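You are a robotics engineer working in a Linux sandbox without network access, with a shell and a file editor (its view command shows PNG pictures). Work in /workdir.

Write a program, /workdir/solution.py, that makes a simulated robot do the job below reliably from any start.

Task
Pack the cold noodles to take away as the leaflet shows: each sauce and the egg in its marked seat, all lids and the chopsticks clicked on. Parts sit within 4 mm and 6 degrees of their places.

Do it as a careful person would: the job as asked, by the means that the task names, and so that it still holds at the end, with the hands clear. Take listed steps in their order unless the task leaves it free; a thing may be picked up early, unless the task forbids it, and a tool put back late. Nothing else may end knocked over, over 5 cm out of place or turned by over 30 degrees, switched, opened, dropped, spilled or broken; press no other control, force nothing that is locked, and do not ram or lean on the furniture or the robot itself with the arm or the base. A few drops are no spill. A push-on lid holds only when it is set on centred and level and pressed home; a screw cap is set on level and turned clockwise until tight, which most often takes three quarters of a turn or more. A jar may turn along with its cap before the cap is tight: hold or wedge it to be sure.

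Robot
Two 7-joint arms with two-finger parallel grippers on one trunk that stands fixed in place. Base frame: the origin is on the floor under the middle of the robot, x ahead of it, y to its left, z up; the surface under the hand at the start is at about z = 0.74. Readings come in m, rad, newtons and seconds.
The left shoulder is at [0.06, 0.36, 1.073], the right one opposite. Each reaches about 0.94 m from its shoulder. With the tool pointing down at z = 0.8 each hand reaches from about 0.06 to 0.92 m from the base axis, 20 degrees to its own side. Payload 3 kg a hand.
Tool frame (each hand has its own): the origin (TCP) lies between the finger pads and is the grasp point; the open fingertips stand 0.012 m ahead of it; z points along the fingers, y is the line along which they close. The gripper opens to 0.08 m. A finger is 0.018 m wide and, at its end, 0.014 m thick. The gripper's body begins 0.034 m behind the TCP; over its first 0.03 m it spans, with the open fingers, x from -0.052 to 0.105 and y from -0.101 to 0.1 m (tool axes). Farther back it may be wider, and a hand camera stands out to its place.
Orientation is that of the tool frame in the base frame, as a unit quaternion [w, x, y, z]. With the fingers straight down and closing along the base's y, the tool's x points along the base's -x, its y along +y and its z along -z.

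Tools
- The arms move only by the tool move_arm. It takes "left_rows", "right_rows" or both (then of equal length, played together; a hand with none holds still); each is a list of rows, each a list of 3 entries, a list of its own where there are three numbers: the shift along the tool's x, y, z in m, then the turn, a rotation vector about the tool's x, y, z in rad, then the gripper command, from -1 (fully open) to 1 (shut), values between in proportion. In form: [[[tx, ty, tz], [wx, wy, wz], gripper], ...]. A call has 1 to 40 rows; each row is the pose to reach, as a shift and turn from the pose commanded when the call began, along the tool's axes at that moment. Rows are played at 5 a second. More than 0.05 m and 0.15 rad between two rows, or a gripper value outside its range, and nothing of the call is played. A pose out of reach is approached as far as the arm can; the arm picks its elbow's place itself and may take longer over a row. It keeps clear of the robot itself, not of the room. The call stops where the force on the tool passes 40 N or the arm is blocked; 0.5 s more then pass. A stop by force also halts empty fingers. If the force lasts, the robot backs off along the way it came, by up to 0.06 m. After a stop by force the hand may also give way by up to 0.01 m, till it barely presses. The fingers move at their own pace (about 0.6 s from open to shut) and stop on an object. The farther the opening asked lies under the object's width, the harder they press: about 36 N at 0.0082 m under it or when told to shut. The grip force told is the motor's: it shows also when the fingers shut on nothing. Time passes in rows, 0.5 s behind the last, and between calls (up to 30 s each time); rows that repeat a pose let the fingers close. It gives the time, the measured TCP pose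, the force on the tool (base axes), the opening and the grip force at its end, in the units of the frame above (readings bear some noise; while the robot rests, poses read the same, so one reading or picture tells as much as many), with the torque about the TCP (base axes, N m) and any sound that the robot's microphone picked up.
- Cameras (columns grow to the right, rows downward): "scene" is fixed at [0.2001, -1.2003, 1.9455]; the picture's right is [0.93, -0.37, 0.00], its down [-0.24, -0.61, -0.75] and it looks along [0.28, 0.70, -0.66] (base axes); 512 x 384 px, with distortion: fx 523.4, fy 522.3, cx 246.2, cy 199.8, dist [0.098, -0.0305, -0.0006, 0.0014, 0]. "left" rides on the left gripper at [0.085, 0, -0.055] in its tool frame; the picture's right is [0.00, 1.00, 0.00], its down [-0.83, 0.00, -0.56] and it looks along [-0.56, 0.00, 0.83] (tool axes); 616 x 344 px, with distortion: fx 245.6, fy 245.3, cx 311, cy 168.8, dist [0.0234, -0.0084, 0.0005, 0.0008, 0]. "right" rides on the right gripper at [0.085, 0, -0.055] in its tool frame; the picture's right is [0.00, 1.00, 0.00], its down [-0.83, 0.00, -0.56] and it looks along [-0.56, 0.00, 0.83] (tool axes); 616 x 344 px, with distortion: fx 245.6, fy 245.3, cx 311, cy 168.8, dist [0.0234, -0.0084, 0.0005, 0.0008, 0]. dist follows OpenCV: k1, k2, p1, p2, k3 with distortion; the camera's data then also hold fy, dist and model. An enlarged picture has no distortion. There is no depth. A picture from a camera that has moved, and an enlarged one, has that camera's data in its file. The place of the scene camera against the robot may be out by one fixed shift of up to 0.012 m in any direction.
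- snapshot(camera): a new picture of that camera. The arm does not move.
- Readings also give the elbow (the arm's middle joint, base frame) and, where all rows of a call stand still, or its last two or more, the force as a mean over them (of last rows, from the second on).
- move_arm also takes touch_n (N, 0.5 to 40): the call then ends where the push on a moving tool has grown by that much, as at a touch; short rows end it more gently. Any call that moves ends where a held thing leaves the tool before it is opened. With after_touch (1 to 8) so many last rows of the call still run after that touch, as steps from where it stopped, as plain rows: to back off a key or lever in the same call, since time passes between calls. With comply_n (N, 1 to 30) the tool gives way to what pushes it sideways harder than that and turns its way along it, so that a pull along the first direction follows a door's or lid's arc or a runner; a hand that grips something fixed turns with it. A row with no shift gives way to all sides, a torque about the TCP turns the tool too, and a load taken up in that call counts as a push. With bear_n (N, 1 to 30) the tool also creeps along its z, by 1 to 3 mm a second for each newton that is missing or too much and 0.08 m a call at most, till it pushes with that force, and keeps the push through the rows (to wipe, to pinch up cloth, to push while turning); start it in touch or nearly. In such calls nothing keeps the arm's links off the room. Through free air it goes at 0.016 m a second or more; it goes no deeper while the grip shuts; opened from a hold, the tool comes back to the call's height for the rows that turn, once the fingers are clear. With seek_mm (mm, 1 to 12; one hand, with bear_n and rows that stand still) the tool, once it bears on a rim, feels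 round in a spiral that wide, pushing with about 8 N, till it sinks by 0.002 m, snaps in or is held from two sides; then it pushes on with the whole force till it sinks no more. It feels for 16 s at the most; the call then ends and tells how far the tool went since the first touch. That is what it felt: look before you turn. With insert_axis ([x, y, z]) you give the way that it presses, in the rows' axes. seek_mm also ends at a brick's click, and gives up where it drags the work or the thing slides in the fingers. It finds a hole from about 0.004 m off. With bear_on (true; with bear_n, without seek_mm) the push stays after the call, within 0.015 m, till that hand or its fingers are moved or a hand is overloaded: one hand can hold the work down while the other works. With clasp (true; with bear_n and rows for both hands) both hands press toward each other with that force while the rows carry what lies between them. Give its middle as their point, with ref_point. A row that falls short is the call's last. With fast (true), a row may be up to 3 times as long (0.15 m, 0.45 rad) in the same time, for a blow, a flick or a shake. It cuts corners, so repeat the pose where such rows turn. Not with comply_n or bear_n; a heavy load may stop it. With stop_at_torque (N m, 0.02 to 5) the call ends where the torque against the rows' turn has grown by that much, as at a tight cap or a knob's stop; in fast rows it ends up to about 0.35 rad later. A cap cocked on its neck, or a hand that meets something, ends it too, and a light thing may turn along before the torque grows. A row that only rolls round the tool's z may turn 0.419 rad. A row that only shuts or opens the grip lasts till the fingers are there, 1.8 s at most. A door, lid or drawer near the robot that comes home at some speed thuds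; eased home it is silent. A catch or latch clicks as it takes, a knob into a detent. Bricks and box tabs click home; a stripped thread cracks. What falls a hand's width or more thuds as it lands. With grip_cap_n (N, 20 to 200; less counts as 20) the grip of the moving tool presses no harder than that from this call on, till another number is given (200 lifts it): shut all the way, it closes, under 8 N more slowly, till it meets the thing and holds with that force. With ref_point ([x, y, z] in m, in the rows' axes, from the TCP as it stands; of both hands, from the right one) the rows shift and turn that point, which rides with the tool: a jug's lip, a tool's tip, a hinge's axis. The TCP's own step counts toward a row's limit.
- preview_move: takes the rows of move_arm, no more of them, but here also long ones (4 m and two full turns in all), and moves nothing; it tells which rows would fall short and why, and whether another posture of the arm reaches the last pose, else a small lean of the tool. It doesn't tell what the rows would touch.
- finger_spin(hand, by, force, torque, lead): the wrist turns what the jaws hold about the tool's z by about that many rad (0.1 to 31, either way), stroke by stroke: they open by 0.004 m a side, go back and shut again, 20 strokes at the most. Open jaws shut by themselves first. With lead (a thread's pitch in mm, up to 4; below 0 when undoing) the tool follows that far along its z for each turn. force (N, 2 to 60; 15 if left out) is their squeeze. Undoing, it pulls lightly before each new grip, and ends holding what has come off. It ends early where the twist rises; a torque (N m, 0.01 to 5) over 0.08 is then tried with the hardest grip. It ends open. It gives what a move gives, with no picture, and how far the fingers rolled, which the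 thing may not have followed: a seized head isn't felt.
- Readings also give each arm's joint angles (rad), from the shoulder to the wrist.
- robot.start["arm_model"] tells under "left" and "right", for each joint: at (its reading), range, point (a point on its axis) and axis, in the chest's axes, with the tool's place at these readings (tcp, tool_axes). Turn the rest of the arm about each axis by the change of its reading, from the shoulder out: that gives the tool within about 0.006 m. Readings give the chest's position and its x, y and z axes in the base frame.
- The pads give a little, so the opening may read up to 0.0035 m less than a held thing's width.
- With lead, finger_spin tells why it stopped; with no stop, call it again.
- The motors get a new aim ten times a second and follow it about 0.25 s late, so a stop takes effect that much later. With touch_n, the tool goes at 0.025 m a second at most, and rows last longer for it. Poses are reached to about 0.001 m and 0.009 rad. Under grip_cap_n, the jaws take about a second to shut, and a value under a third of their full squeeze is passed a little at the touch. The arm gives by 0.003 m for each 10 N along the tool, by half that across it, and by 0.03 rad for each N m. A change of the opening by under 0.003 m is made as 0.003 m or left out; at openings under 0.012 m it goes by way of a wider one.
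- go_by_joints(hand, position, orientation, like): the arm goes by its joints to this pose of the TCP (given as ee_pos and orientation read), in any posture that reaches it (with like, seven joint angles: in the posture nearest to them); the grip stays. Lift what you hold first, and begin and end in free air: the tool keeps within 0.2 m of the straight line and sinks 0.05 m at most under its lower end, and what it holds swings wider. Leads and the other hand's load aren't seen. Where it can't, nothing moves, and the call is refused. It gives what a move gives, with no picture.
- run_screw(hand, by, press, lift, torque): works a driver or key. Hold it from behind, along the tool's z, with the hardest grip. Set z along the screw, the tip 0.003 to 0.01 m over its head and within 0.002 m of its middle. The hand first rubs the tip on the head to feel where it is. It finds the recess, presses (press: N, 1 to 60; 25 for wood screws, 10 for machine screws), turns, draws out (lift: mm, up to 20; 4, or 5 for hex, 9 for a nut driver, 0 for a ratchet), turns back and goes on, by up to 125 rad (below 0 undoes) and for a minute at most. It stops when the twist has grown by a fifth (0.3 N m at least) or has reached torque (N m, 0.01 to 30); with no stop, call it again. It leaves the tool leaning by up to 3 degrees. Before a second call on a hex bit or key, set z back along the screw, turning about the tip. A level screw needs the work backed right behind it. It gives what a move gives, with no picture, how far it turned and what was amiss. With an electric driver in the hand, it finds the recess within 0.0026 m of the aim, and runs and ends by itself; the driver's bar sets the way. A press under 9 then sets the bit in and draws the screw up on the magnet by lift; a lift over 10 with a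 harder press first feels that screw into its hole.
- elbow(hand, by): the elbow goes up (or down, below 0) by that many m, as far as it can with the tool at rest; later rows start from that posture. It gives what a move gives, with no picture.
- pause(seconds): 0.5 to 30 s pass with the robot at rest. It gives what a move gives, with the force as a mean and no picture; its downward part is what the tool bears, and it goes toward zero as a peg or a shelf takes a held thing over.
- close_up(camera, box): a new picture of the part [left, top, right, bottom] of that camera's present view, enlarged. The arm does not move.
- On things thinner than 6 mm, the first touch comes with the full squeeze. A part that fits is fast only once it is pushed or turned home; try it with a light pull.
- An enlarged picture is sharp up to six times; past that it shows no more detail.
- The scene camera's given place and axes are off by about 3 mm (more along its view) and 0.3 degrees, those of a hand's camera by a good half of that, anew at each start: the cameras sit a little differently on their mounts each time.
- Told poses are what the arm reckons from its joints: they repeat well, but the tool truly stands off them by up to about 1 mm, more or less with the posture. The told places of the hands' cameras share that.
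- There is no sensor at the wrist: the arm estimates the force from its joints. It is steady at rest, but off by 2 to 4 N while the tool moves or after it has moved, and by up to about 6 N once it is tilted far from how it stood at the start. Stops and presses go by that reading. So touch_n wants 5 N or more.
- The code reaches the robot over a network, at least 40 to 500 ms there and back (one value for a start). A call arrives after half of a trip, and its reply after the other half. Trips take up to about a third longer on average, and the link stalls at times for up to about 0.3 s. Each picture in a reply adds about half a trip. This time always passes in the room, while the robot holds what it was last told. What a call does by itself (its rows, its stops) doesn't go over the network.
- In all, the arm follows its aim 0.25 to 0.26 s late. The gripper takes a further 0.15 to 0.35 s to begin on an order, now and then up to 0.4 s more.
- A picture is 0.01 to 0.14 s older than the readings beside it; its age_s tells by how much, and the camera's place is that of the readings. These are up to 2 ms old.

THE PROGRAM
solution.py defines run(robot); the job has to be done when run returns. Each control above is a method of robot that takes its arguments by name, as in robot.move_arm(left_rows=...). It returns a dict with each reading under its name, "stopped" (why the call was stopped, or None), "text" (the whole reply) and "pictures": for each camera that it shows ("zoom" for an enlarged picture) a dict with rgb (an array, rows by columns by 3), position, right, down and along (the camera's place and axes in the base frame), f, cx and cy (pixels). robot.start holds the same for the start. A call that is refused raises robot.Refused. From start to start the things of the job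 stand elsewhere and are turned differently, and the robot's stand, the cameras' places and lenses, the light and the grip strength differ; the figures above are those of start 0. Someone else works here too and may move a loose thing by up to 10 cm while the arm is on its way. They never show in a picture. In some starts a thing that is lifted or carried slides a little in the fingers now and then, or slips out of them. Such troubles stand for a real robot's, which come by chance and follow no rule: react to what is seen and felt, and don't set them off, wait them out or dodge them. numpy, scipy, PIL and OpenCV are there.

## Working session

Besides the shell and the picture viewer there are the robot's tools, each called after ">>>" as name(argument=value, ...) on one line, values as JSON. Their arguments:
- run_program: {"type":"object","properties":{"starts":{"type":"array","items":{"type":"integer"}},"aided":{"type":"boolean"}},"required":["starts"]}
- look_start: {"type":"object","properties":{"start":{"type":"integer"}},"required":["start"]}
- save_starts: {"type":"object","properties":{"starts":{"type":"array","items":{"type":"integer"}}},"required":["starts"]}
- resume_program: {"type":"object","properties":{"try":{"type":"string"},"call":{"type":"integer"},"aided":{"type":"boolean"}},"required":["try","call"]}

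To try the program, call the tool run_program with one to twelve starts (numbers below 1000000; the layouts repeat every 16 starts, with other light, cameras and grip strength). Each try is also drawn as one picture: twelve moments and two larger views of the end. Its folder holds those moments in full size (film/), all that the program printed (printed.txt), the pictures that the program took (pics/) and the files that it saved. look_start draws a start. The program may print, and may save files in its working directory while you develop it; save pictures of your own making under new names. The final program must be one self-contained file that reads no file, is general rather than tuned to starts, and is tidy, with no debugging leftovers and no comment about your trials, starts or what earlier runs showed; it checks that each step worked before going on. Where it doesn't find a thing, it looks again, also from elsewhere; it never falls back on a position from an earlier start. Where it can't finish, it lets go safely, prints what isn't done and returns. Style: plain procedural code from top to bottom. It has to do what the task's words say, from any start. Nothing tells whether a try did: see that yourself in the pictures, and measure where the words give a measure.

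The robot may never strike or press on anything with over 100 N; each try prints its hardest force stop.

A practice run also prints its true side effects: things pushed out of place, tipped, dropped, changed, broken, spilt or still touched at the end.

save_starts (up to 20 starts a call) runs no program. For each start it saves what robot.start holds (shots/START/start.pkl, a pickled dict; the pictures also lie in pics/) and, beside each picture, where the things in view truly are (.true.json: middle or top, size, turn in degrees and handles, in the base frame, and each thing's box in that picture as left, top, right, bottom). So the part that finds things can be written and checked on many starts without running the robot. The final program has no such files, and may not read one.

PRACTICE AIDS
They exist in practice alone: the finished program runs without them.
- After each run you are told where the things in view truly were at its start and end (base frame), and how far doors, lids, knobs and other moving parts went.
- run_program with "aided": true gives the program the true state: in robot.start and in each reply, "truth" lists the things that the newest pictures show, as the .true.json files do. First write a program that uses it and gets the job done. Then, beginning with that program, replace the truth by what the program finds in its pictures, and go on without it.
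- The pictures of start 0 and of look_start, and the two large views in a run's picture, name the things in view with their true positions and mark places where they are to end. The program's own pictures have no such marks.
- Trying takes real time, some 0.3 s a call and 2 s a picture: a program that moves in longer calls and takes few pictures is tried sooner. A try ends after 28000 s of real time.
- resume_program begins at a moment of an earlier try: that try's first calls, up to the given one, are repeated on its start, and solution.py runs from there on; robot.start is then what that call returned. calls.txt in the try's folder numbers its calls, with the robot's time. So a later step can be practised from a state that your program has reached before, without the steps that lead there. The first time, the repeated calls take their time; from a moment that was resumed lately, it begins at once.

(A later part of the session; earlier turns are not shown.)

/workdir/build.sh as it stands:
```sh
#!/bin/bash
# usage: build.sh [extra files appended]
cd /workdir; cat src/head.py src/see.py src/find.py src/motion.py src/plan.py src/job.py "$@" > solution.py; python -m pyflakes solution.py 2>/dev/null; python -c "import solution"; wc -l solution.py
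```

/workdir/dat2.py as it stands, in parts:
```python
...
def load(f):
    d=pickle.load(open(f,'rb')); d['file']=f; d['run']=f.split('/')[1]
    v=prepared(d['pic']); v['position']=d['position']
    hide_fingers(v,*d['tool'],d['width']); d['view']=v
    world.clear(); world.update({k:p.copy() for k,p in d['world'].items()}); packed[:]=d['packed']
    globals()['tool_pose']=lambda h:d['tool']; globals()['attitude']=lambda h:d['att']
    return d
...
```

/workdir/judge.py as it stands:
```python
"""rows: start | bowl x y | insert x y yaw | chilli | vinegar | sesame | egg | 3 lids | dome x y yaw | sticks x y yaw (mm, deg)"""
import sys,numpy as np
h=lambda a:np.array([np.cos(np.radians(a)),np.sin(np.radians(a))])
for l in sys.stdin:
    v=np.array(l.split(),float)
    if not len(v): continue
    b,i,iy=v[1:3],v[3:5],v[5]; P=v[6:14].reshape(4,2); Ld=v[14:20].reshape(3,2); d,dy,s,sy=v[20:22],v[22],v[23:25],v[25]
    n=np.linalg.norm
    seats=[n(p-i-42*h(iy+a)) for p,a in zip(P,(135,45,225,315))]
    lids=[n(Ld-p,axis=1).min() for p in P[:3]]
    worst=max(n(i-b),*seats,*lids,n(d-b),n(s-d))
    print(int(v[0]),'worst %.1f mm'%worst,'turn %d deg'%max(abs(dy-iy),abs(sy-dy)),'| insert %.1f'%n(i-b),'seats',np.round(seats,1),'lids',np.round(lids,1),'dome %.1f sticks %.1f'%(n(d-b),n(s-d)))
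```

>>> run_program(starts=[5012,5013,5014,5015,5016,5017,5018,5019,5020,5021,5022,5023])

```text
start 5012: the program ran to its end; ended at 515 s after 232 calls; force stops 0; side effects: none; picture: runs/059_start5012/film.png
truly, at the start (base frame, m): takeaway bowl middle [0.79, 0.034, 0.771], turned -87.0 degrees; sauce insert middle [0.64, 0.261, 0.748], turned -97.0 degrees; chilli oil cup middle [0.686, -0.165, 0.755], turned -103.0 degrees; vinegar cup middle [0.789, -0.262, 0.755], turned -68.0 degrees; sesame paste cup middle [0.731, -0.092, 0.755], turned -81.0 degrees; tea egg middle [0.806, -0.167, 0.771], turned -93.0 degrees; cup lid middle [0.597, -0.082, 0.744], turned -89.0 degrees; cup lid middle [0.606, -0.185, 0.744], turned -86.0 degrees; cup lid middle [0.689, -0.292, 0.744], turned -109.0 degrees; dome lid middle [0.831, 0.317, 0.775], turned -95.0 degrees; chopstick pack middle [0.607, 0.056, 0.757], turned -86.0 degrees; chopstick rest middle [0.608, 0.051, 0.746], turned -86.0 degrees
truly, at the end (base frame, m): takeaway bowl middle [0.791, 0.034, 0.771], turned -87.0 degrees; sauce insert middle [0.791, 0.034, 0.8], turned -90.0 degrees; chilli oil cup middle [0.821, 0.063, 0.811], turned -74.0 degrees; vinegar cup middle [0.821, 0.005, 0.811], turned 76.0 degrees; sesame paste cup middle [0.762, 0.064, 0.811], turned -106.0 degrees; tea egg middle [0.761, 0.003, 0.823], turned -9.0 degrees; cup lid middle [0.821, 0.063, 0.824], turned -101.0 degrees; cup lid middle [0.821, 0.005, 0.824], turned 41.0 degrees; cup lid middle [0.762, 0.064, 0.826], turned -61.0 degrees; dome lid middle [0.791, 0.034, 0.832], turned -90.0 degrees; chopstick pack middle [0.791, 0.034, 0.86], turned -90.0 degrees
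The noodles are packed.

start 5013: the program ran to its end; ended at 401 s after 229 calls; force stops 0; side effects: none; picture: runs/059_start5013/film.png
truly, at the start (base frame, m): takeaway bowl middle [0.742, 0.063, 0.771], turned -112.0 degrees; sauce insert middle [0.644, 0.274, 0.748], turned -93.0 degrees; chilli oil cup middle [0.69, -0.185, 0.755], turned -88.0 degrees; vinegar cup middle [0.738, -0.295, 0.755], turned -102.0 degrees; sesame paste cup middle [0.712, -0.099, 0.755], turned -94.0 degrees; tea egg middle [0.794, -0.091, 0.771], turned -74.0 degrees; cup lid middle [0.575, -0.09, 0.744], turned -94.0 degrees; cup lid middle [0.598, -0.183, 0.744], turned -97.0 degrees; cup lid middle [0.611, -0.272, 0.744], turned -58.0 degrees; dome lid middle [0.831, 0.269, 0.775], turned -91.0 degrees; chopstick pack middle [0.601, 0.055, 0.757], turned -90.0 degrees; chopstick rest middle [0.601, 0.05, 0.746], turned -90.0 degrees; egg stand middle [0.794, -0.091, 0.747], turned -74.0 degrees; leaflet middle [1.069, 0.058, 0.873], turned -100.0 degrees
truly, at the end (base frame, m): takeaway bowl middle [0.743, 0.063, 0.771], turned -112.0 degrees; sauce insert middle [0.744, 0.063, 0.8], turned -90.0 degrees; chilli oil cup middle [0.773, 0.092, 0.811], turned -39.0 degrees; vinegar cup middle [0.773, 0.034, 0.811], turned 33.0 degrees; sesame paste cup middle [0.715, 0.093, 0.811], turned -111.0 degrees; tea egg middle [0.714, 0.033, 0.823], turned 14.0 degrees; cup lid middle [0.773, 0.092, 0.824], turned -103.0 degrees; cup lid middle [0.773, 0.034, 0.824], turned -81.0 degrees; cup lid middle [0.715, 0.093, 0.824], turned -2.0 degrees; dome lid middle [0.743, 0.063, 0.832], turned -90.0 degrees; chopstick pack middle [0.743, 0.064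, 0.86], turned -90.0 degrees
The noodles are packed.

start 5014: the program ran to its end; ended at 419 s after 227 calls; force stops 0; side effects: none; picture: runs/059_start5014/film.png
truly, at the start (base frame, m): takeaway bowl middle [0.732, 0.04, 0.771], turned -91.0 degrees; sauce insert middle [0.644, 0.275, 0.748], turned -81.0 degrees; chilli oil cup middle [0.719, -0.167, 0.755], turned -114.0 degrees; vinegar cup middle [0.816, -0.282, 0.755], turned -80.0 degrees; sesame paste cup middle [0.73, -0.084, 0.755], turned -100.0 degrees; tea egg middle [0.863, -0.125, 0.771], turned -86.0 degrees; cup lid middle [0.578, -0.083, 0.744], turned -100.0 degrees; cup lid middle [0.587, -0.177, 0.744], turned -78.0 degrees; cup lid middle [0.647, -0.307, 0.744], turned -83.0 degrees; dome lid middle [0.829, 0.271, 0.775], turned -85.0 degrees; chopstick pack middle [0.603, 0.065, 0.757], turned -90.0 degrees; chopstick rest middle [0.603, 0.06, 0.746], turned -90.0 degrees
truly, at the end (base frame, m): takeaway bowl middle [0.732, 0.04, 0.771], turned -91.0 degrees; sauce insert middle [0.734, 0.04, 0.8], turned -91.0 degrees; chilli oil cup middle [0.764, 0.071, 0.811], turned -75.0 degrees; vinegar cup middle [0.764, 0.01, 0.811], turned -87.0 degrees; sesame paste cup middle [0.706, 0.071, 0.811], turned 143.0 degrees; tea egg middle [0.704, 0.01, 0.823], turned -58.0 degrees; cup lid middle [0.764, 0.071, 0.824], turned -100.0 degrees; cup lid middle [0.764, 0.01, 0.824], turned -91.0 degrees; cup lid middle [0.706, 0.071, 0.824], turned -13.0 degrees; dome lid middle [0.732, 0.04, 0.831], turned -91.0 degrees; chopstick pack middle [0.732, 0.039, 0.859], turned -91.0 degrees
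The noodles are packed.

start 5015: the program ran to its end; ended at 398 s after 228 calls; force stops 1, the hardest at 40 N; side effects: none; picture: runs/059_start5015/film.png
truly, at the start (base frame, m): takeaway bowl middle [0.786, 0.043, 0.771], turned -90.0 degrees; sauce insert middle [0.637, 0.284, 0.748], turned -93.0 degrees; chilli oil cup middle [0.774, -0.163, 0.755], turned -59.0 degrees; vinegar cup middle [0.819, -0.299, 0.755], turned -60.0 degrees; sesame paste cup middle [0.719, -0.086, 0.755], turned -95.0 degrees; tea egg middle [0.863, -0.132, 0.771], turned -70.0 degrees; cup lid middle [0.584, -0.088, 0.744], turned -86.0 degrees; cup lid middle [0.575, -0.17, 0.744], turned -93.0 degrees; cup lid middle [0.683, -0.251, 0.744], turned -76.0 degrees; dome lid middle [0.826, 0.248, 0.775], turned -93.0 degrees; chopstick pack middle [0.597, 0.056, 0.757], turned -81.0 degrees; chopstick rest middle [0.598, 0.051, 0.746], turned -81.0 degrees; egg stand middle [0.863, -0.132, 0.747], turned -70.0 degrees
truly, at the end (base frame, m): takeaway bowl middle [0.788, 0.043, 0.771], turned -90.0 degrees; sauce insert middle [0.789, 0.044, 0.8], turned -91.0 degrees; chilli oil cup middle [0.818, 0.073, 0.811], turned -8.0 degrees; vinegar cup middle [0.819, 0.015, 0.811], turned 55.0 degrees; sesame paste cup middle [0.761, 0.073, 0.811], turned -130.0 degrees; tea egg middle [0.759, 0.014, 0.823], turned -46.0 degrees; cup lid middle [0.818, 0.073, 0.826], turned -87.0 degrees; cup lid middle [0.819, 0.015, 0.824], turned 151.0 degrees; cup lid middle [0.762, 0.073, 0.826], turned -36.0 degrees; dome lid middle [0.788, 0.043, 0.831], turned -91.0 degrees; chopstick pack middle [0.788, 0.041, 0.859], turned -90.0 degrees
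The noodles are packed.

start 5016: the program ran to its end; ended at 441 s after 231 calls; force stops 0; side effects: none; picture: runs/059_start5016/film.png
truly, at the start (base frame, m): takeaway bowl middle [0.761, 0.045, 0.771], turned -101.0 degrees; sauce insert middle [0.659, 0.268, 0.748], turned -67.0 degrees; chilli oil cup middle [0.726, -0.16, 0.755], turned -98.0 degrees; vinegar cup middle [0.782, -0.236, 0.755], turned -61.0 degrees; sesame paste cup middle [0.739, -0.091, 0.755], turned -89.0 degrees; tea egg middle [0.815, -0.126, 0.771], turned -88.0 degrees; cup lid middle [0.588, -0.089, 0.744], turned -95.0 degrees; cup lid middle [0.642, -0.18, 0.744], turned -73.0 degrees; cup lid middle [0.633, -0.279, 0.744], turned -86.0 degrees; dome lid middle [0.864, 0.294, 0.775], turned -77.0 degrees; chopstick pack middle [0.594, 0.059, 0.757], turned -99.0 degrees; chopstick rest middle [0.593, 0.055, 0.746], turned -99.0 degrees
truly, at the end (base frame, m): takeaway bowl middle [0.761, 0.045, 0.771], turned -101.0 degrees; sauce insert middle [0.763, 0.045, 0.8], turned -90.0 degrees; chilli oil cup middle [0.793, 0.073, 0.811], turned 37.0 degrees; vinegar cup middle [0.793, 0.016, 0.811], turned 100.0 degrees; sesame paste cup middle [0.733, 0.074, 0.811], turned 144.0 degrees; tea egg middle [0.733, 0.014, 0.823], turned -13.0 degrees; cup lid middle [0.793, 0.073, 0.824], turned -126.0 degrees; cup lid middle [0.794, 0.016, 0.826], turned 172.0 degrees; cup lid middle [0.733, 0.074, 0.824], turned -31.0 degrees; dome lid middle [0.761, 0.045, 0.832], turned -90.0 degrees; chopstick pack middle [0.761, 0.043, 0.861], turned -90.0 degrees
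The insert could not be taken up; looking again.
The noodles are packed.

start 5017: the program ran to its end; ended at 408 s after 231 calls; force stops 0; side effects: none; picture: runs/059_start5017/film.png
truly, at the start (base frame, m): takeaway bowl middle [0.775, 0.078, 0.771], turned -85.0 degrees; sauce insert middle [0.641, 0.285, 0.748], turned -77.0 degrees; chilli oil cup middle [0.775, -0.178, 0.755], turned -103.0 degrees; vinegar cup middle [0.76, -0.256, 0.755], turned -77.0 degrees; sesame paste cup middle [0.694, -0.076, 0.755], turned -102.0 degrees; tea egg middle [0.801, -0.087, 0.771], turned -104.0 degrees; cup lid middle [0.607, -0.088, 0.744], turned -70.0 degrees; cup lid middle [0.599, -0.165, 0.744], turned -84.0 degrees; cup lid middle [0.68, -0.321, 0.744], turned -77.0 degrees; dome lid middle [0.841, 0.3, 0.775], turned -87.0 degrees; chopstick pack middle [0.605, 0.066, 0.757], turned -99.0 degrees; chopstick rest middle [0.604, 0.061, 0.746], turned -99.0 degrees; egg stand middle [0.801, -0.087, 0.747], turned -104.0 degrees
truly, at the end (base frame, m): takeaway bowl middle [0.775, 0.079, 0.771], turned -85.0 degrees; sauce insert middle [0.776, 0.079, 0.8], turned -90.0 degrees; chilli oil cup middle [0.806, 0.109, 0.811], turned 2.0 degrees; vinegar cup middle [0.806, 0.05, 0.811], turned 39.0 degrees; sesame paste cup middle [0.748, 0.109, 0.811], turned -142.0 degrees; tea egg middle [0.747, 0.048, 0.823], turned -16.0 degrees; cup lid middle [0.806, 0.05, 0.824], turned 142.0 degrees; cup lid middle [0.806, 0.109, 0.824], turned -89.0 degrees; cup lid middle [0.748, 0.109, 0.824], turned -21.0 degrees; dome lid middle [0.775, 0.079, 0.831], turned -90.0 degrees; chopstick pack middle [0.775, 0.078, 0.859], turned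 -89.0 degrees
The noodles are packed.

start 5018: the program ran to its end; ended at 637 s after 306 calls; force stops 0; side effects: none; picture: runs/059_start5018/film.png
truly, at the start (base frame, m): takeaway bowl middle [0.778, 0.06, 0.771], turned -89.0 degrees; sauce insert middle [0.666, 0.293, 0.748], turned -105.0 degrees; chilli oil cup middle [0.701, -0.154, 0.755], turned -93.0 degrees; vinegar cup middle [0.722, -0.237, 0.755], turned -103.0 degrees; sesame paste cup middle [0.756, -0.059, 0.755], turned -90.0 degrees; tea egg middle [0.8, -0.143, 0.771], turned -63.0 degrees; cup lid middle [0.628, -0.097, 0.744], turned -86.0 degrees; cup lid middle [0.597, -0.184, 0.744], turned -95.0 degrees; cup lid middle [0.595, -0.291, 0.744], turned -115.0 degrees; dome lid middle [0.871, 0.297, 0.775], turned -75.0 degrees; chopstick pack middle [0.63, 0.06, 0.757], turned -102.0 degrees; chopstick rest middle [0.629, 0.055, 0.746], turned -102.0 degrees; egg stand middle [0.8, -0.143, 0.747], turned -63.0 degrees
truly, at the end (base frame, m): takeaway bowl middle [0.779, 0.06, 0.771], turned -89.0 degrees; sauce insert middle [0.779, 0.059, 0.8], turned -90.0 degrees; chilli oil cup middle [0.81, 0.089, 0.811], turned -17.0 degrees; vinegar cup middle [0.808, 0.03, 0.811], turned 64.0 degrees; sesame paste cup middle [0.75, 0.089, 0.811], turned 179.0 degrees; tea egg middle [0.749, 0.028, 0.823], turned 93.0 degrees; cup lid middle [0.81, 0.089, 0.824], turned -100.0 degrees; cup lid middle [0.808, 0.03, 0.824], turned 137.0 degrees; cup lid middle [0.751, 0.089, 0.826], turned -56.0 degrees; dome lid middle [0.779, 0.06, 0.831], turned -89.0 degrees; chopstick pack middle [0.779, 0.059, 0.859], turned -89.0 degrees
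The egg slipped out; looking again.
The egg could not be taken up; looking again.
The egg did not go home; taking it up again.
The noodles are packed.

start 5019: the program ran to its end; ended at 554 s after 255 calls; force stops 0; side effects: none; picture: runs/059_start5019/film.png
truly, at the start (base frame, m): takeaway bowl middle [0.759, 0.061, 0.771], turned -79.0 degrees; sauce insert middle [0.629, 0.256, 0.748], turned -90.0 degrees; chilli oil cup middle [0.696, -0.168, 0.755], turned -72.0 degrees; vinegar cup middle [0.824, -0.274, 0.755], turned -53.0 degrees; sesame paste cup middle [0.698, -0.08, 0.755], turned -95.0 degrees; tea egg middle [0.798, -0.101, 0.771], turned -106.0 degrees; cup lid middle [0.59, -0.094, 0.744], turned -102.0 degrees; cup lid middle [0.578, -0.176, 0.744], turned -91.0 degrees; cup lid middle [0.609, -0.277, 0.744], turned -76.0 degrees; dome lid middle [0.83, 0.287, 0.775], turned -85.0 degrees; chopstick pack middle [0.597, 0.066, 0.757], turned -84.0 degrees; chopstick rest middle [0.597, 0.061, 0.746], turned -84.0 degrees
truly, at the end (base frame, m): takeaway bowl middle [0.759, 0.061, 0.771], turned -79.0 degrees; sauce insert middle [0.76, 0.06, 0.8], turned -90.0 degrees; chilli oil cup middle [0.79, 0.091, 0.811], turned -9.0 degrees; vinegar cup middle [0.791, 0.03, 0.811], turned 37.0 degrees; sesame paste cup middle [0.73, 0.091, 0.811], turned -135.0 degrees; tea egg middle [0.73, 0.031, 0.823], turned -110.0 degrees; cup lid middle [0.79, 0.091, 0.826], turned -102.0 degrees; cup lid middle [0.791, 0.03, 0.824], turned 122.0 degrees; cup lid middle [0.729, 0.091, 0.826], turned -20.0 degrees; dome lid middle [0.759, 0.061, 0.832], turned -91.0 degrees; chopstick pack middle [0.759, 0.06, 0.86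], turned -91.0 degrees
The vinegar slipped out; looking again.
The noodles are packed.

start 5020: the program ran to its end; ended at 606 s after 265 calls; force stops 0; side effects: none; picture: runs/059_start5020/film.png
truly, at the start (base frame, m): takeaway bowl middle [0.778, 0.085, 0.771], turned -91.0 degrees; sauce insert middle [0.661, 0.269, 0.748], turned -79.0 degrees; chilli oil cup middle [0.792, -0.055, 0.755], turned -61.0 degrees; vinegar cup middle [0.689, -0.222, 0.755], turned -72.0 degrees; sesame paste cup middle [0.713, -0.122, 0.755], turned -91.0 degrees; tea egg middle [0.804, -0.168, 0.771], turned -57.0 degrees; cup lid middle [0.644, -0.09, 0.744], turned -82.0 degrees; cup lid middle [0.597, -0.168, 0.744], turned -83.0 degrees; cup lid middle [0.674, -0.316, 0.744], turned -61.0 degrees; dome lid middle [0.847, 0.282, 0.775], turned -93.0 degrees; chopstick pack middle [0.65, 0.052, 0.757], turned -90.0 degrees; chopstick rest middle [0.65, 0.047, 0.746], turned -90.0 degrees
truly, at the end (base frame, m): takeaway bowl middle [0.779, 0.085, 0.771], turned -91.0 degrees; sauce insert middle [0.78, 0.084, 0.8], turned -90.0 degrees; chilli oil cup middle [0.809, 0.115, 0.811], turned -100.0 degrees; vinegar cup middle [0.81, 0.054, 0.811], turned 12.0 degrees; sesame paste cup middle [0.749, 0.115, 0.811], turned -43.0 degrees; tea egg middle [0.75, 0.056, 0.823], turned 31.0 degrees; cup lid middle [0.809, 0.115, 0.824], turned -94.0 degrees; cup lid middle [0.81, 0.054, 0.824], turned 162.0 degrees; cup lid middle [0.749, 0.115, 0.824], turned -1.0 degrees; dome lid middle [0.779, 0.085, 0.832], turned -89.0 degrees; chopstick pack middle [0.779, 0.085, 0.86], turned -90.0 degrees
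The insert could not be taken up; looking again.
The vinegar lid slipped out; looking again.
The chopsticks slipped out; looking again.
The noodles are packed.

start 5021: the program ran to its end; ended at 452 s after 263 calls; force stops 0; side effects: none; picture: runs/059_start5021/film.png
truly, at the start (base frame, m): takeaway bowl middle [0.787, 0.034, 0.771], turned -89.0 degrees; sauce insert middle [0.639, 0.255, 0.748], turned -99.0 degrees; chilli oil cup middle [0.725, -0.177, 0.755], turned -98.0 degrees; vinegar cup middle [0.706, -0.269, 0.755], turned -72.0 degrees; sesame paste cup middle [0.717, -0.104, 0.755], turned -80.0 degrees; tea egg middle [0.811, -0.109, 0.771], turned -124.0 degrees; cup lid middle [0.617, -0.097, 0.744], turned -88.0 degrees; cup lid middle [0.623, -0.183, 0.744], turned -96.0 degrees; cup lid middle [0.621, -0.285, 0.744], turned -68.0 degrees; dome lid middle [0.827, 0.229, 0.775], turned -88.0 degrees; chopstick pack middle [0.617, 0.046, 0.757], turned -121.0 degrees; chopstick rest middle [0.614, 0.041, 0.746], turned -121.0 degrees
truly, at the end (base frame, m): takeaway bowl middle [0.788, 0.034, 0.771], turned -89.0 degrees; sauce insert middle [0.79, 0.034, 0.8], turned -91.0 degrees; chilli oil cup middle [0.82, 0.063, 0.811], turned -30.0 degrees; vinegar cup middle [0.819, 0.004, 0.811], turned 47.0 degrees; sesame paste cup middle [0.761, 0.065, 0.811], turned -105.0 degrees; tea egg middle [0.76, 0.007, 0.823], turned -128.0 degrees; cup lid middle [0.819, 0.004, 0.824], turned 124.0 degrees; cup lid middle [0.82, 0.063, 0.826], turned -92.0 degrees; cup lid middle [0.761, 0.065, 0.824], turned -12.0 degrees; dome lid middle [0.788, 0.034, 0.831], turned -91.0 degrees; chopstick pack middle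 [0.788, 0.032, 0.859], turned -92.0 degrees
The chopsticks did not go home; taking it up again.
The noodles are packed.

start 5022: the program ran to its end; ended at 410 s after 222 calls; force stops 0; side effects: none; picture: runs/059_start5022/film.png
truly, at the start (base frame, m): takeaway bowl middle [0.742, 0.052, 0.771], turned -76.0 degrees; sauce insert middle [0.659, 0.252, 0.748], turned -94.0 degrees; chilli oil cup middle [0.7, -0.179, 0.755], turned -90.0 degrees; vinegar cup middle [0.846, -0.251, 0.755], turned -99.0 degrees; sesame paste cup middle [0.688, -0.103, 0.755], turned -81.0 degrees; tea egg middle [0.804, -0.098, 0.771], turned -62.0 degrees; cup lid middle [0.603, -0.094, 0.744], turned -91.0 degrees; cup lid middle [0.623, -0.181, 0.744], turned -83.0 degrees; cup lid middle [0.637, -0.275, 0.744], turned -106.0 degrees; dome lid middle [0.839, 0.275, 0.775], turned -84.0 degrees; chopstick pack middle [0.596, 0.052, 0.757], turned -85.0 degrees; chopstick rest middle [0.596, 0.047, 0.746], turned -85.0 degrees
truly, at the end (base frame, m): takeaway bowl middle [0.742, 0.051, 0.771], turned -76.0 degrees; sauce insert middle [0.742, 0.049, 0.8], turned -91.0 degrees; chilli oil cup middle [0.772, 0.079, 0.811], turned -50.0 degrees; vinegar cup middle [0.77, 0.02, 0.811], turned 37.0 degrees; sesame paste cup middle [0.714, 0.079, 0.811], turned -116.0 degrees; tea egg middle [0.711, 0.021, 0.823], turned 17.0 degrees; cup lid middle [0.772, 0.079, 0.826], turned -111.0 degrees; cup lid middle [0.77, 0.019, 0.826], turned -64.0 degrees; cup lid middle [0.714, 0.079, 0.824], turned -59.0 degrees; dome lid middle [0.742, 0.051, 0.832], turned -91.0 degrees; chopstick pack middle [0.742, 0.05, 0.86], turned -91.0 degrees
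The noodles are packed.

start 5023: the program ran to its end; ended at 427 s after 236 calls; force stops 0; side effects: none; picture: runs/059_start5023/film.png
truly, at the start (base frame, m): takeaway bowl middle [0.774, 0.056, 0.771], turned -93.0 degrees; sauce insert middle [0.626, 0.255, 0.748], turned -95.0 degrees; chilli oil cup middle [0.709, -0.19, 0.755], turned -81.0 degrees; vinegar cup middle [0.799, -0.257, 0.755], turned -83.0 degrees; sesame paste cup middle [0.733, -0.089, 0.755], turned -108.0 degrees; tea egg middle [0.819, -0.147, 0.771], turned -56.0 degrees; cup lid middle [0.641, -0.086, 0.744], turned -88.0 degrees; cup lid middle [0.624, -0.166, 0.744], turned -96.0 degrees; cup lid middle [0.701, -0.269, 0.744], turned -88.0 degrees; dome lid middle [0.827, 0.279, 0.775], turned -89.0 degrees; chopstick pack middle [0.636, 0.055, 0.757], turned -100.0 degrees; chopstick rest middle [0.635, 0.05, 0.746], turned -100.0 degrees; egg stand middle [0.819, -0.147, 0.747], turned -56.0 degrees
truly, at the end (base frame, m): takeaway bowl middle [0.775, 0.056, 0.771], turned -94.0 degrees; sauce insert middle [0.776, 0.056, 0.8], turned -90.0 degrees; chilli oil cup middle [0.805, 0.085, 0.811], turned -8.0 degrees; vinegar cup middle [0.804, 0.027, 0.811], turned 62.0 degrees; sesame paste cup middle [0.746, 0.087, 0.811], turned -40.0 degrees; tea egg middle [0.746, 0.026, 0.823], turned 15.0 degrees; cup lid middle [0.804, 0.027, 0.824], turned 113.0 degrees; cup lid middle [0.805, 0.085, 0.826], turned -95.0 degrees; cup lid middle [0.746, 0.087, 0.824], turned -40.0 degrees; dome lid middle [0.775, 0.056, 0.831], turned -90.0 degrees; chopstick pack middle [0.775, 0.056, 0.859], turned -90.0 degrees
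The noodles are packed.
```

```bash
cd /workdir; python judge.py <<'E'
5012 791 34 791 34 -90 821 63 821 5 762 64 761 3 821 63 821 5 762 64 791 34 -90 791 34 -90
5013 743 63 744 63 -90 773 92 773 34 715 93 714 33 773 92 773 34 715 93 743 63 -90 743 64 -90
5014 732 40 734 40 -91 764 71 764 10 706 71 704 10 764 71 764 10 706 71 732 40 -91 732 39 -91
5015 788 43 789 44 -91 818 73 819 15 761 73 759 14 818 73 819 15 762 73 788 43 -91 788 41 -90
5016 761 45 763 45 -90 793 73 793 16 733 74 733 14 793 73 794 16 733 74 761 45 -90 761 43 -90
5017 775 79 776 79 -90 806 109 806 50 748 109 747 48 806 50 806 109 748 109 775 79 -90 775 78 -89
5018 779 60 779 59 -90 810 89 808 30 750 89 749 28 810 89 808 30 751 89 779 60 -89 779 59 -89
5019 759 61 760 60 -90 790 91 791 30 730 91 730 31 790 91 791 30 729 91 759 61 -91 759 60 -91
5020 779 85 780 84 -90 809 115 810 54 749 115 750 56 809 115 810 54 749 115 779 85 -89 779 85 -90
5021 788 34 790 34 -91 820 63 819 4 761 65 760 7 819 4 820 63 761 65 788 34 -91 788 32 -92
5022 742 51 742 49 -91 772 79 770 20 714 79 711 21 772 79 770 19 714 79 742 51 -91 742 50 -91
5023 775 56 776 56 -90 805 85 804 27 746 87 746 26 804 27 805 85 746 87 775 56 -90 775 56 -90
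E
cat > k102.py <<'E'
import glob,pickle,numpy as np,re
N={'takeaway bowl':'bowl','sauce insert':'insert'}
A=[];B=[];F=[];Bo=[]
for d in sorted(glob.glob('runs/04[5-9]_*')+glob.glob('runs/05[0-7]_*')):
    fs=sorted(glob.glob(d+'/[0-9]*.pk'))
    if len(fs)<30: continue
    seq={}
    for f in fs:
        k=pickle.load(open(f,'rb'))
        G={N.get(t['name']):np.array(t['centre']) for t in k['truth']}
        if 'bowl' in G and 'insert' in G and G['insert'][2]>.79 and k['held']!='insert': seq.setdefault(k['name'],(G['insert']-G['bowl'])[:2]*1000)
    A.append(seq)
    L=open(d+'/log.txt').read().split('=== PACK chilli')[0]
    m=re.findall(r'in_fingers insert.*err \[(.*?)\]',L); b=re.findall(r'locate bowl.*err \[(.*?)\]',L)
    if m and len(b)>1: F.append(np.array(m[-1].split(),float)); Bo.append(np.array(b[-2].split(),float))
for n in ('insert','chilli','vinegar','sesame','chilli lid','vinegar lid','sesame lid','egg','dome','chopsticks'):
    x=np.array([s[n] for s in A if n in s])
    if len(x): print(n,len(x),x.mean(0).round(2),x.std(0).round(2))
print('in fingers err',np.mean(F,0).round(2),np.std(F,0).round(2),'bowl err',np.mean(Bo,0).round(2),np.std(Bo,0).round(2))
E
python k102.py; cat runs/059_start5015/calls.txt | awk '{printf "%s:%s:%s ", $1,$2,substr($4,1,1)}' | tail -c 1500
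```

```text
5012 worst 1.3 mm turn 0 deg | insert 0.0 seats [0.8 0.8 0.8 1.3] lids [0. 0. 0.] dome 0.0 sticks 0.0
5013 worst 1.0 mm turn 0 deg | insert 1.0 seats [1.  1.  0.8 0.4] lids [0. 0. 0.] dome 0.0 sticks 1.0
5014 worst 2.0 mm turn 0 deg | insert 2.0 seats [1.8 0.9 1.4 0.9] lids [0. 0. 0.] dome 0.0 sticks 1.0
5015 worst 2.0 mm turn 1 deg | insert 1.4 seats [1.2 1.5 1.7 0.9] lids [0. 0. 1.] dome 0.0 sticks 2.0
5016 worst 2.0 mm turn 0 deg | insert 2.0 seats [1.7 0.8 0.8 1.3] lids [0. 1. 0.] dome 0.0 sticks 2.0
5017 worst 1.7 mm turn 1 deg | insert 1.0 seats [0.4 0.8 1.7 1.5] lids [0. 0. 0.] dome 0.0 sticks 1.0
5018 worst 1.3 mm turn 1 deg | insert 1.0 seats [1.3 1.  0.8 1.3] lids [0. 0. 1.] dome 0.0 sticks 1.0
5019 worst 1.4 mm turn 1 deg | insert 1.4 seats [1.3 1.3 1.3 0.8] lids [0. 0. 1.] dome 0.0 sticks 1.0
5020 worst 1.8 mm turn 1 deg | insert 1.4 seats [1.5 0.4 1.8 1.7] lids [0. 0. 0.] dome 0.0 sticks 0.0
5021 worst 2.2 mm turn 1 deg | insert 2.0 seats [0.3 0.3 0.8 2.2] lids [0. 0. 0.] dome 0.0 sticks 2.0
5022 worst 2.0 mm turn 0 deg | insert 2.0 seats [0.9 1.7 1.2 1.4] lids [0. 1. 0.] dome 0.0 sticks 1.0
5023 worst 1.8 mm turn 0 deg | insert 1.0 seats [1.  1.8 1.3 0.4] lids [0. 0. 0.] dome 0.0 sticks 0.0
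insert 63 [-0.1  -0.29] [0.66 0.6 ]
chilli 63 [-0.1  -0.29] [0.66 0.6 ]
vinegar 63 [-0.1  -0.27] [0.66 0.62]
sesame 63 [ 0.03 -0.25] [0.73 0.62]
chilli lid 62 [ 0.13 -0.13] [0.79 0.71]
vinegar lid 62 [ 0.29 -0.15] [0.77 0.71]
sesame lid 62 [ 0.5  -0.26] [0.76 0.8 ]
egg 60 [ 0.7  -0.13] [0.86 0.74]
dome 59 [ 0.68 -0.15] [0.87 0.73]
chopsticks 59 [ 0.75 -0.12] [0.91 0.74]
in fingers err [ 0.3   0.17 -0.02] [0.41 0.54 0.49] bowl err [0.19 0.15 0.  ] [0.55 0.59 0.  ]
104:181.8:m 105:184.6:m 106:186.3:m 107:186.4:s 108:187.7:m 109:187.8:s 110:189.8:m 111:191.6:m 112:193.3:m 113:198.5:m 114:203.7:m 115:203.7:s 116:205.3:m 117:206.3:m 118:208.0:m 119:209.6:m 120:210.9:m 121:212.6:m 122:212.6:s 123:214.9:m 124:217.5:m 125:218.4:m 126:219.4:m 127:220.4:m 128:221.3:m 129:222.9:m 130:224.8:m 131:228.8:m 132:233.5:m 133:238.3:m 134:240.0:m 135:240.1:s 136:241.4:m 137:241.5:s 138:243.5:m 139:245.3:m 140:247.0:m 141:250.7:m 142:250.7:s 143:252.3:m 144:253.3:m 145:255.2:m 146:256.8:m 147:258.1:m 148:260.5:m 149:260.5:s 150:263.5:m 151:266.0:m 152:266.9:m 153:267.9:m 154:268.8:m 155:269.8:m 156:270.7:m 157:271.9:m 158:273.5:m 159:275.2:m 160:277.3:m 161:278.9:m 162:278.9:s 163:280.6:m 164:280.7:s 165:283.3:m 166:285.0:m 167:286.8:m 168:289.1:m 169:289.2:s 170:290.8:m 171:292.2:m 172:293.9:m 173:295.5:m 174:296.9:m 175:296.9:s 176:298.9:m 177:303.0:m 178:308.8:m 179:314.5:m 180:315.9:m 181:315.9:s 182:317.4:m 183:317.5:s 184:319.7:m 185:321.6:m 186:323.8:m 187:326.3:m 188:326.4:s 189:327.9:m 190:330.1:m 191:331.9:m 192:333.6:m 193:334.9:m 194:336.3:m 195:336.4:s 196:338.2:m 197:340.8:m 198:341.8:m 199:342.7:m 200:343.7:m 201:344.6:m 202:346.2:m 203:347.7:m 204:353.6:m 205:359.4:m 206:360.8:m 207:360.9:s 208:364.4:m 209:364.4:s 210:366.7:m 211:368.6:m 212:370.8:m 213:373.4:m 214:373.5:s 215:374.6:m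 216:376.0:m 217:377.7:m 218:380.1:m 219:381.6:m 220:385.8:m 221:387.5:m 222:389.9:m 223:390.7:m 224:391.4:m 225:393.0:m 226:393.1:s 227:394.3:m 228:398.2:m 
```

```bash
cd /workdir; cp solution.py old/final_059.py; ./build.sh dev.py
```

```text
1218 solution.py
```

>>> run_program(starts=[5015,5018], aided=true)

```text
start 5015: the program ran to its end; ended at 393 s after 230 calls; force stops 0; side effects: none; picture: runs/060_start5015/film.png
truly, at the start (base frame, m): takeaway bowl middle [0.786, 0.043, 0.771], turned -90.0 degrees; sauce insert middle [0.637, 0.284, 0.748], turned -93.0 degrees; chilli oil cup middle [0.774, -0.163, 0.755], turned -59.0 degrees; vinegar cup middle [0.819, -0.299, 0.755], turned -60.0 degrees; sesame paste cup middle [0.719, -0.086, 0.755], turned -95.0 degrees; tea egg middle [0.863, -0.132, 0.771], turned -70.0 degrees; cup lid middle [0.584, -0.088, 0.744], turned -86.0 degrees; cup lid middle [0.575, -0.17, 0.744], turned -93.0 degrees; cup lid middle [0.683, -0.251, 0.744], turned -76.0 degrees; dome lid middle [0.826, 0.248, 0.775], turned -93.0 degrees; chopstick pack middle [0.597, 0.056, 0.757], turned -81.0 degrees; chopstick rest middle [0.598, 0.051, 0.746], turned -81.0 degrees; egg stand middle [0.863, -0.132, 0.747], turned -70.0 degrees
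truly, at the end (base frame, m): takeaway bowl middle [0.787, 0.043, 0.771], turned -90.0 degrees; sauce insert middle [0.788, 0.044, 0.8], turned -90.0 degrees; chilli oil cup middle [0.817, 0.074, 0.811], turned -3.0 degrees; vinegar cup middle [0.817, 0.015, 0.811], turned 56.0 degrees; sesame paste cup middle [0.758, 0.074, 0.811], turned -127.0 degrees; tea egg middle [0.758, 0.013, 0.823], turned -45.0 degrees; cup lid middle [0.817, 0.074, 0.826], turned -83.0 degrees; cup lid middle [0.817, 0.015, 0.824], turned 151.0 degrees; cup lid middle [0.758, 0.074, 0.824], turned -32.0 degrees; dome lid middle [0.786, 0.043, 0.832], turned -91.0 degrees; chopstick pack middle [0.786, 0.042, 0.86], turned -90.0 degrees
packed 10 t=393 cpu=24 | ins1.4 chi0.8 vin1.0 ses0.4 lid0.0 lid0.0 lid0.0 egg1.3 dom1.0 cho1.0 |

start 5018: the program ran to its end; ended at 451 s after 240 calls; force stops 0; side effects: none; picture: runs/060_start5018/film.png
truly, at the start (base frame, m): takeaway bowl middle [0.778, 0.06, 0.771], turned -89.0 degrees; sauce insert middle [0.666, 0.293, 0.748], turned -105.0 degrees; chilli oil cup middle [0.701, -0.154, 0.755], turned -93.0 degrees; vinegar cup middle [0.722, -0.237, 0.755], turned -103.0 degrees; sesame paste cup middle [0.756, -0.059, 0.755], turned -90.0 degrees; tea egg middle [0.8, -0.143, 0.771], turned -63.0 degrees; cup lid middle [0.628, -0.097, 0.744], turned -86.0 degrees; cup lid middle [0.597, -0.184, 0.744], turned -95.0 degrees; cup lid middle [0.595, -0.291, 0.744], turned -115.0 degrees; dome lid middle [0.871, 0.297, 0.775], turned -75.0 degrees; chopstick pack middle [0.63, 0.06, 0.757], turned -102.0 degrees; chopstick rest middle [0.629, 0.055, 0.746], turned -102.0 degrees; egg stand middle [0.8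, -0.143, 0.747], turned -63.0 degrees
truly, at the end (base frame, m): takeaway bowl middle [0.778, 0.06, 0.771], turned -89.0 degrees; sauce insert middle [0.779, 0.059, 0.8], turned -89.0 degrees; vinegar cup middle [0.809, 0.029, 0.811], turned 64.0 degrees; sesame paste cup middle [0.749, 0.087, 0.811], turned -178.0 degrees; tea egg middle [0.749, 0.027, 0.823], turned 28.0 degrees; cup lid middle [0.749, 0.087, 0.826], turned -142.0 degrees; dome lid middle [0.778, 0.06, 0.831], turned -90.0 degrees; chopstick pack middle [0.778, 0.06, 0.859], turned -90.0 degrees
packed 10 t=451 cpu=45 | ins1.4 chi1.1 vin0.9 ses1.2 lid0.0 lid0.0 lid0.0 egg2.0 dom0.0 cho0.0 |
```

```bash
cd /workdir; cat > solution.py <<'E'
def run(robot):
    print(robot.start['text'][:900])
E
tail -8 runs/059_start5015/calls.txt; head -2 runs/059_start5015/calls.txt
```

```text
221 387.5 s move_arm
222 389.9 s move_arm
223 390.7 s move_arm
224 391.4 s move_arm
225 393.0 s move_arm
226 393.1 s snapshot
227 394.3 s move_arm
228 398.2 s move_arm
1 1.4 s move_arm
2 1.4 s snapshot
```

>>> resume_program(try="059_start5015", call=224, aided=true)

```text
start 5015: the program ran to its end; ended at 391 s after 0 calls; force stops 1, the hardest at 40 N; side effects: none; picture: runs/061_start5015/film.png
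truly, at the start (base frame, m): takeaway bowl middle [0.786, 0.043, 0.771], turned -90.0 degrees; sauce insert middle [0.637, 0.284, 0.748], turned -93.0 degrees; chilli oil cup middle [0.774, -0.163, 0.755], turned -59.0 degrees; vinegar cup middle [0.819, -0.299, 0.755], turned -60.0 degrees; sesame paste cup middle [0.719, -0.086, 0.755], turned -95.0 degrees; tea egg middle [0.863, -0.132, 0.771], turned -70.0 degrees; cup lid middle [0.584, -0.088, 0.744], turned -86.0 degrees; cup lid middle [0.575, -0.17, 0.744], turned -93.0 degrees; cup lid middle [0.683, -0.251, 0.744], turned -76.0 degrees; dome lid middle [0.826, 0.248, 0.775], turned -93.0 degrees; chopstick pack middle [0.597, 0.056, 0.757], turned -81.0 degrees; chopstick rest middle [0.598, 0.051, 0.746], turned -81.0 degrees; egg stand middle [0.863, -0.132, 0.747], turned -70.0 degrees
truly, at the end (base frame, m): takeaway bowl middle [0.788, 0.043, 0.771], turned -90.0 degrees; sauce insert middle [0.789, 0.044, 0.8], turned -91.0 degrees; chilli oil cup middle [0.818, 0.073, 0.811], turned -8.0 degrees; vinegar cup middle [0.819, 0.015, 0.811], turned 55.0 degrees; sesame paste cup middle [0.761, 0.073, 0.811], turned -130.0 degrees; tea egg middle [0.759, 0.014, 0.823], turned -46.0 degrees; cup lid middle [0.818, 0.073, 0.826], turned -87.0 degrees; cup lid middle [0.819, 0.015, 0.824], turned 151.0 degrees; cup lid middle [0.762, 0.073, 0.826], turned -36.0 degrees; dome lid middle [0.788, 0.043, 0.831], turned -91.0 degrees; chopstick pack middle [0.788, 0.041, 0.859], turned -90.0 degrees; egg stand middle [0.863, -0.132, 0.747], turned -70.0 degrees; chopstick rest middle [0.597, 0.051, 0.746], turned -80.0 degrees; leaflet middle [1.082, -0.017, 0.873], turned -76.0 degrees
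time: 391.4
left_ee_pos: [0.7881, 0.041, 0.8801]
left_orientation: [-0.001, 0.004, 1.0, -0.001]
left_contact_force: [0.6, -1.2, 0.5]
left_moment: [0.04, 0.0, 0.01]
left_grip_width: 0.0398
left_finger_force: 0.1
left_joint angles: [0.55, 1.112, -0.29, 0.834, 0.278, 1.227, 0.314]
left_elbow: [0.3441, 0.2139, 1.1419]
right_ee_pos: [0.5011, -0.4705, 1.0188]
right_orientation: [-0.002, 0.967, -0.256, 0.0]
right_contact_force: [0.9, -1.1, 0.0]
right_moment: [0.02, 0.12, 0.04]
right_grip_width: 0.0476
right_finger_force: 0.2
right_joint angles: [-0.407, -0.215, 0.157, 2.452, 0.045, 0.902, -2.904]
right_elbow: [0.0759, -0.353, 1.399]
left joints allow a turn about the tool's z of: [4.189, -1.92]
chest position: [-0.0001, 0.0, 1.073]
chest axes: [[1.0, 0.0, 0.0], [0.0, 1.0, 0.0], [0.0, 0.0, 1.0]]
heard: snap
stops so far: 1, the hardest at 40 N
```

```bash
cd /workdir; cat > solution.py <<'E'
def run(robot):
    print([l for l in robot.start['text'].split('\n') if any(w in l for w in ('stop', 'heard', 'contact_force', 'ee_pos'))])
E
```

```text
(no output)
```

>>> resume_program(try="059_start5015", call=202, aided=true)

```text
start 5015: the program ran to its end; ended at 346 s after 0 calls; force stops 1, the hardest at 40 N; side effects: none; picture: runs/062_start5015/film.png
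truly, at the start (base frame, m): takeaway bowl middle [0.786, 0.043, 0.771], turned -90.0 degrees; sauce insert middle [0.637, 0.284, 0.748], turned -93.0 degrees; chilli oil cup middle [0.774, -0.163, 0.755], turned -59.0 degrees; vinegar cup middle [0.819, -0.299, 0.755], turned -60.0 degrees; sesame paste cup middle [0.719, -0.086, 0.755], turned -95.0 degrees; tea egg middle [0.863, -0.132, 0.771], turned -70.0 degrees; cup lid middle [0.584, -0.088, 0.744], turned -86.0 degrees; cup lid middle [0.575, -0.17, 0.744], turned -93.0 degrees; cup lid middle [0.683, -0.251, 0.744], turned -76.0 degrees; dome lid middle [0.826, 0.248, 0.775], turned -93.0 degrees; chopstick pack middle [0.597, 0.056, 0.757], turned -81.0 degrees; chopstick rest middle [0.598, 0.051, 0.746], turned -81.0 degrees; egg stand middle [0.863, -0.132, 0.747], turned -70.0 degrees
truly, at the end (base frame, m): takeaway bowl middle [0.787, 0.043, 0.771], turned -90.0 degrees; sauce insert middle [0.789, 0.044, 0.8], turned -91.0 degrees; chilli oil cup middle [0.818, 0.073, 0.811], turned -8.0 degrees; vinegar cup middle [0.819, 0.015, 0.811], turned 55.0 degrees; sesame paste cup middle [0.761, 0.073, 0.811], turned -130.0 degrees; tea egg middle [0.759, 0.014, 0.823], turned -46.0 degrees; cup lid middle [0.818, 0.073, 0.826], turned -87.0 degrees; cup lid middle [0.819, 0.015, 0.824], turned 151.0 degrees; cup lid middle [0.761, 0.073, 0.826], turned -36.0 degrees; dome lid middle [0.787, 0.043, 0.831], turned -91.0 degrees; chopstick pack middle [0.597, 0.056, 0.757], turned -81.0 degrees; egg stand middle [0.863, -0.132, 0.747], turned -70.0 degrees; chopstick rest middle [0.598, 0.051, 0.746], turned -81.0 degrees; leaflet middle [1.082, -0.017, 0.873], turned -76.0 degrees
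['left_ee_pos: [0.7933, 0.0424, 0.9129]', 'left_contact_force: [0.3, -1.3, -3.4]', 'right_ee_pos: [0.5008, -0.4704, 1.0189]', 'right_contact_force: [0.1, 0.3, -1.4]', 'stops so far: 1, the hardest at 40 N']
```

>>> resume_program(try="059_start5015", call=156, aided=true)

```text
start 5015: the program ran to its end; ended at 271 s after 0 calls; force stops 0; side effects: togo lid2 is still touched; picture: runs/063_start5015/film.png
truly, at the start (base frame, m): takeaway bowl middle [0.786, 0.043, 0.771], turned -90.0 degrees; sauce insert middle [0.637, 0.284, 0.748], turned -93.0 degrees; chilli oil cup middle [0.774, -0.163, 0.755], turned -59.0 degrees; vinegar cup middle [0.819, -0.299, 0.755], turned -60.0 degrees; sesame paste cup middle [0.719, -0.086, 0.755], turned -95.0 degrees; tea egg middle [0.863, -0.132, 0.771], turned -70.0 degrees; cup lid middle [0.584, -0.088, 0.744], turned -86.0 degrees; cup lid middle [0.575, -0.17, 0.744], turned -93.0 degrees; cup lid middle [0.683, -0.251, 0.744], turned -76.0 degrees; dome lid middle [0.826, 0.248, 0.775], turned -93.0 degrees; chopstick pack middle [0.597, 0.056, 0.757], turned -81.0 degrees; chopstick rest middle [0.598, 0.051, 0.746], turned -81.0 degrees; egg stand middle [0.863, -0.132, 0.747], turned -70.0 degrees
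truly, at the end (base frame, m): takeaway bowl middle [0.786, 0.044, 0.771], turned -90.0 degrees; sauce insert middle [0.787, 0.044, 0.8], turned -90.0 degrees; chilli oil cup middle [0.816, 0.073, 0.811], turned -8.0 degrees; vinegar cup middle [0.818, 0.015, 0.811], turned 55.0 degrees; sesame paste cup middle [0.759, 0.075, 0.811], turned -132.0 degrees; tea egg middle [0.863, -0.132, 0.771], turned -70.0 degrees; cup lid middle [0.816, 0.073, 0.825], turned -86.0 degrees; cup lid middle [0.818, 0.015, 0.824], turned 151.0 degrees; cup lid middle [0.761, 0.076, 0.827], turned -33.0 degrees; dome lid middle [0.826, 0.248, 0.775], turned -93.0 degrees; chopstick pack middle [0.597, 0.056, 0.757], turned -81.0 degrees; chopstick rest middle [0.598, 0.051, 0.746], turned -81.0 degrees; egg stand middle [0.863, -0.132, 0.747], turned -70.0 degrees; leaflet middle [1.082, -0.017, 0.873], turned -76.0 degrees
['left_ee_pos: [0.5006, 0.4712, 1.0213]', 'left_contact_force: [0.9, -1.9, -0.5]', 'right_ee_pos: [0.7642, 0.0774, 0.8461]', 'right_contact_force: [-7.6, -5.5, 29.1]']
```

>>> resume_program(try="059_start5015", call=157, aided=true)

```text
start 5015: the program ran to its end; ended at 272 s after 0 calls; force stops 1, the hardest at 40 N; side effects: none; picture: runs/064_start5015/film.png
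truly, at the start (base frame, m): takeaway bowl middle [0.786, 0.043, 0.771], turned -90.0 degrees; sauce insert middle [0.637, 0.284, 0.748], turned -93.0 degrees; chilli oil cup middle [0.774, -0.163, 0.755], turned -59.0 degrees; vinegar cup middle [0.819, -0.299, 0.755], turned -60.0 degrees; sesame paste cup middle [0.719, -0.086, 0.755], turned -95.0 degrees; tea egg middle [0.863, -0.132, 0.771], turned -70.0 degrees; cup lid middle [0.584, -0.088, 0.744], turned -86.0 degrees; cup lid middle [0.575, -0.17, 0.744], turned -93.0 degrees; cup lid middle [0.683, -0.251, 0.744], turned -76.0 degrees; dome lid middle [0.826, 0.248, 0.775], turned -93.0 degrees; chopstick pack middle [0.597, 0.056, 0.757], turned -81.0 degrees; chopstick rest middle [0.598, 0.051, 0.746], turned -81.0 degrees; egg stand middle [0.863, -0.132, 0.747], turned -70.0 degrees
truly, at the end (base frame, m): takeaway bowl middle [0.786, 0.044, 0.771], turned -90.0 degrees; sauce insert middle [0.788, 0.044, 0.8], turned -90.0 degrees; chilli oil cup middle [0.817, 0.073, 0.811], turned -8.0 degrees; vinegar cup middle [0.818, 0.015, 0.811], turned 55.0 degrees; sesame paste cup middle [0.76, 0.074, 0.811], turned -130.0 degrees; tea egg middle [0.863, -0.132, 0.771], turned -70.0 degrees; cup lid middle [0.817, 0.074, 0.826], turned -87.0 degrees; cup lid middle [0.818, 0.015, 0.824], turned 151.0 degrees; cup lid middle [0.76, 0.074, 0.826], turned -36.0 degrees; dome lid middle [0.826, 0.248, 0.775], turned -93.0 degrees; chopstick pack middle [0.597, 0.056, 0.757], turned -81.0 degrees; chopstick rest middle [0.598, 0.051, 0.746], turned -81.0 degrees; egg stand middle [0.863, -0.132, 0.747], turned -70.0 degrees; leaflet middle [1.082, -0.017, 0.873], turned -76.0 degrees
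['left_ee_pos: [0.5014, 0.4713, 1.0209]', 'left_contact_force: [0.2, -1.9, -1.4]', 'right_ee_pos: [0.7654, 0.0776, 0.8447]', 'right_contact_force: [0.5, 0.5, 1.8]', 'heard: snap', 'stops so far: 1, the hardest at 40 N', 'stopped in row 2 (right hand): the force on the tool passed its limit at 40 N (the readings are from after the stop); the commanded pose is now the measured one']
```

```bash
cd /workdir; ./build.sh; md5sum solution.py old/final_059.py
```

```text
1127 solution.py
1ecee1992b3f1004f038631346c8f003  solution.py
1ecee1992b3f1004f038631346c8f003  old/final_059.py
```

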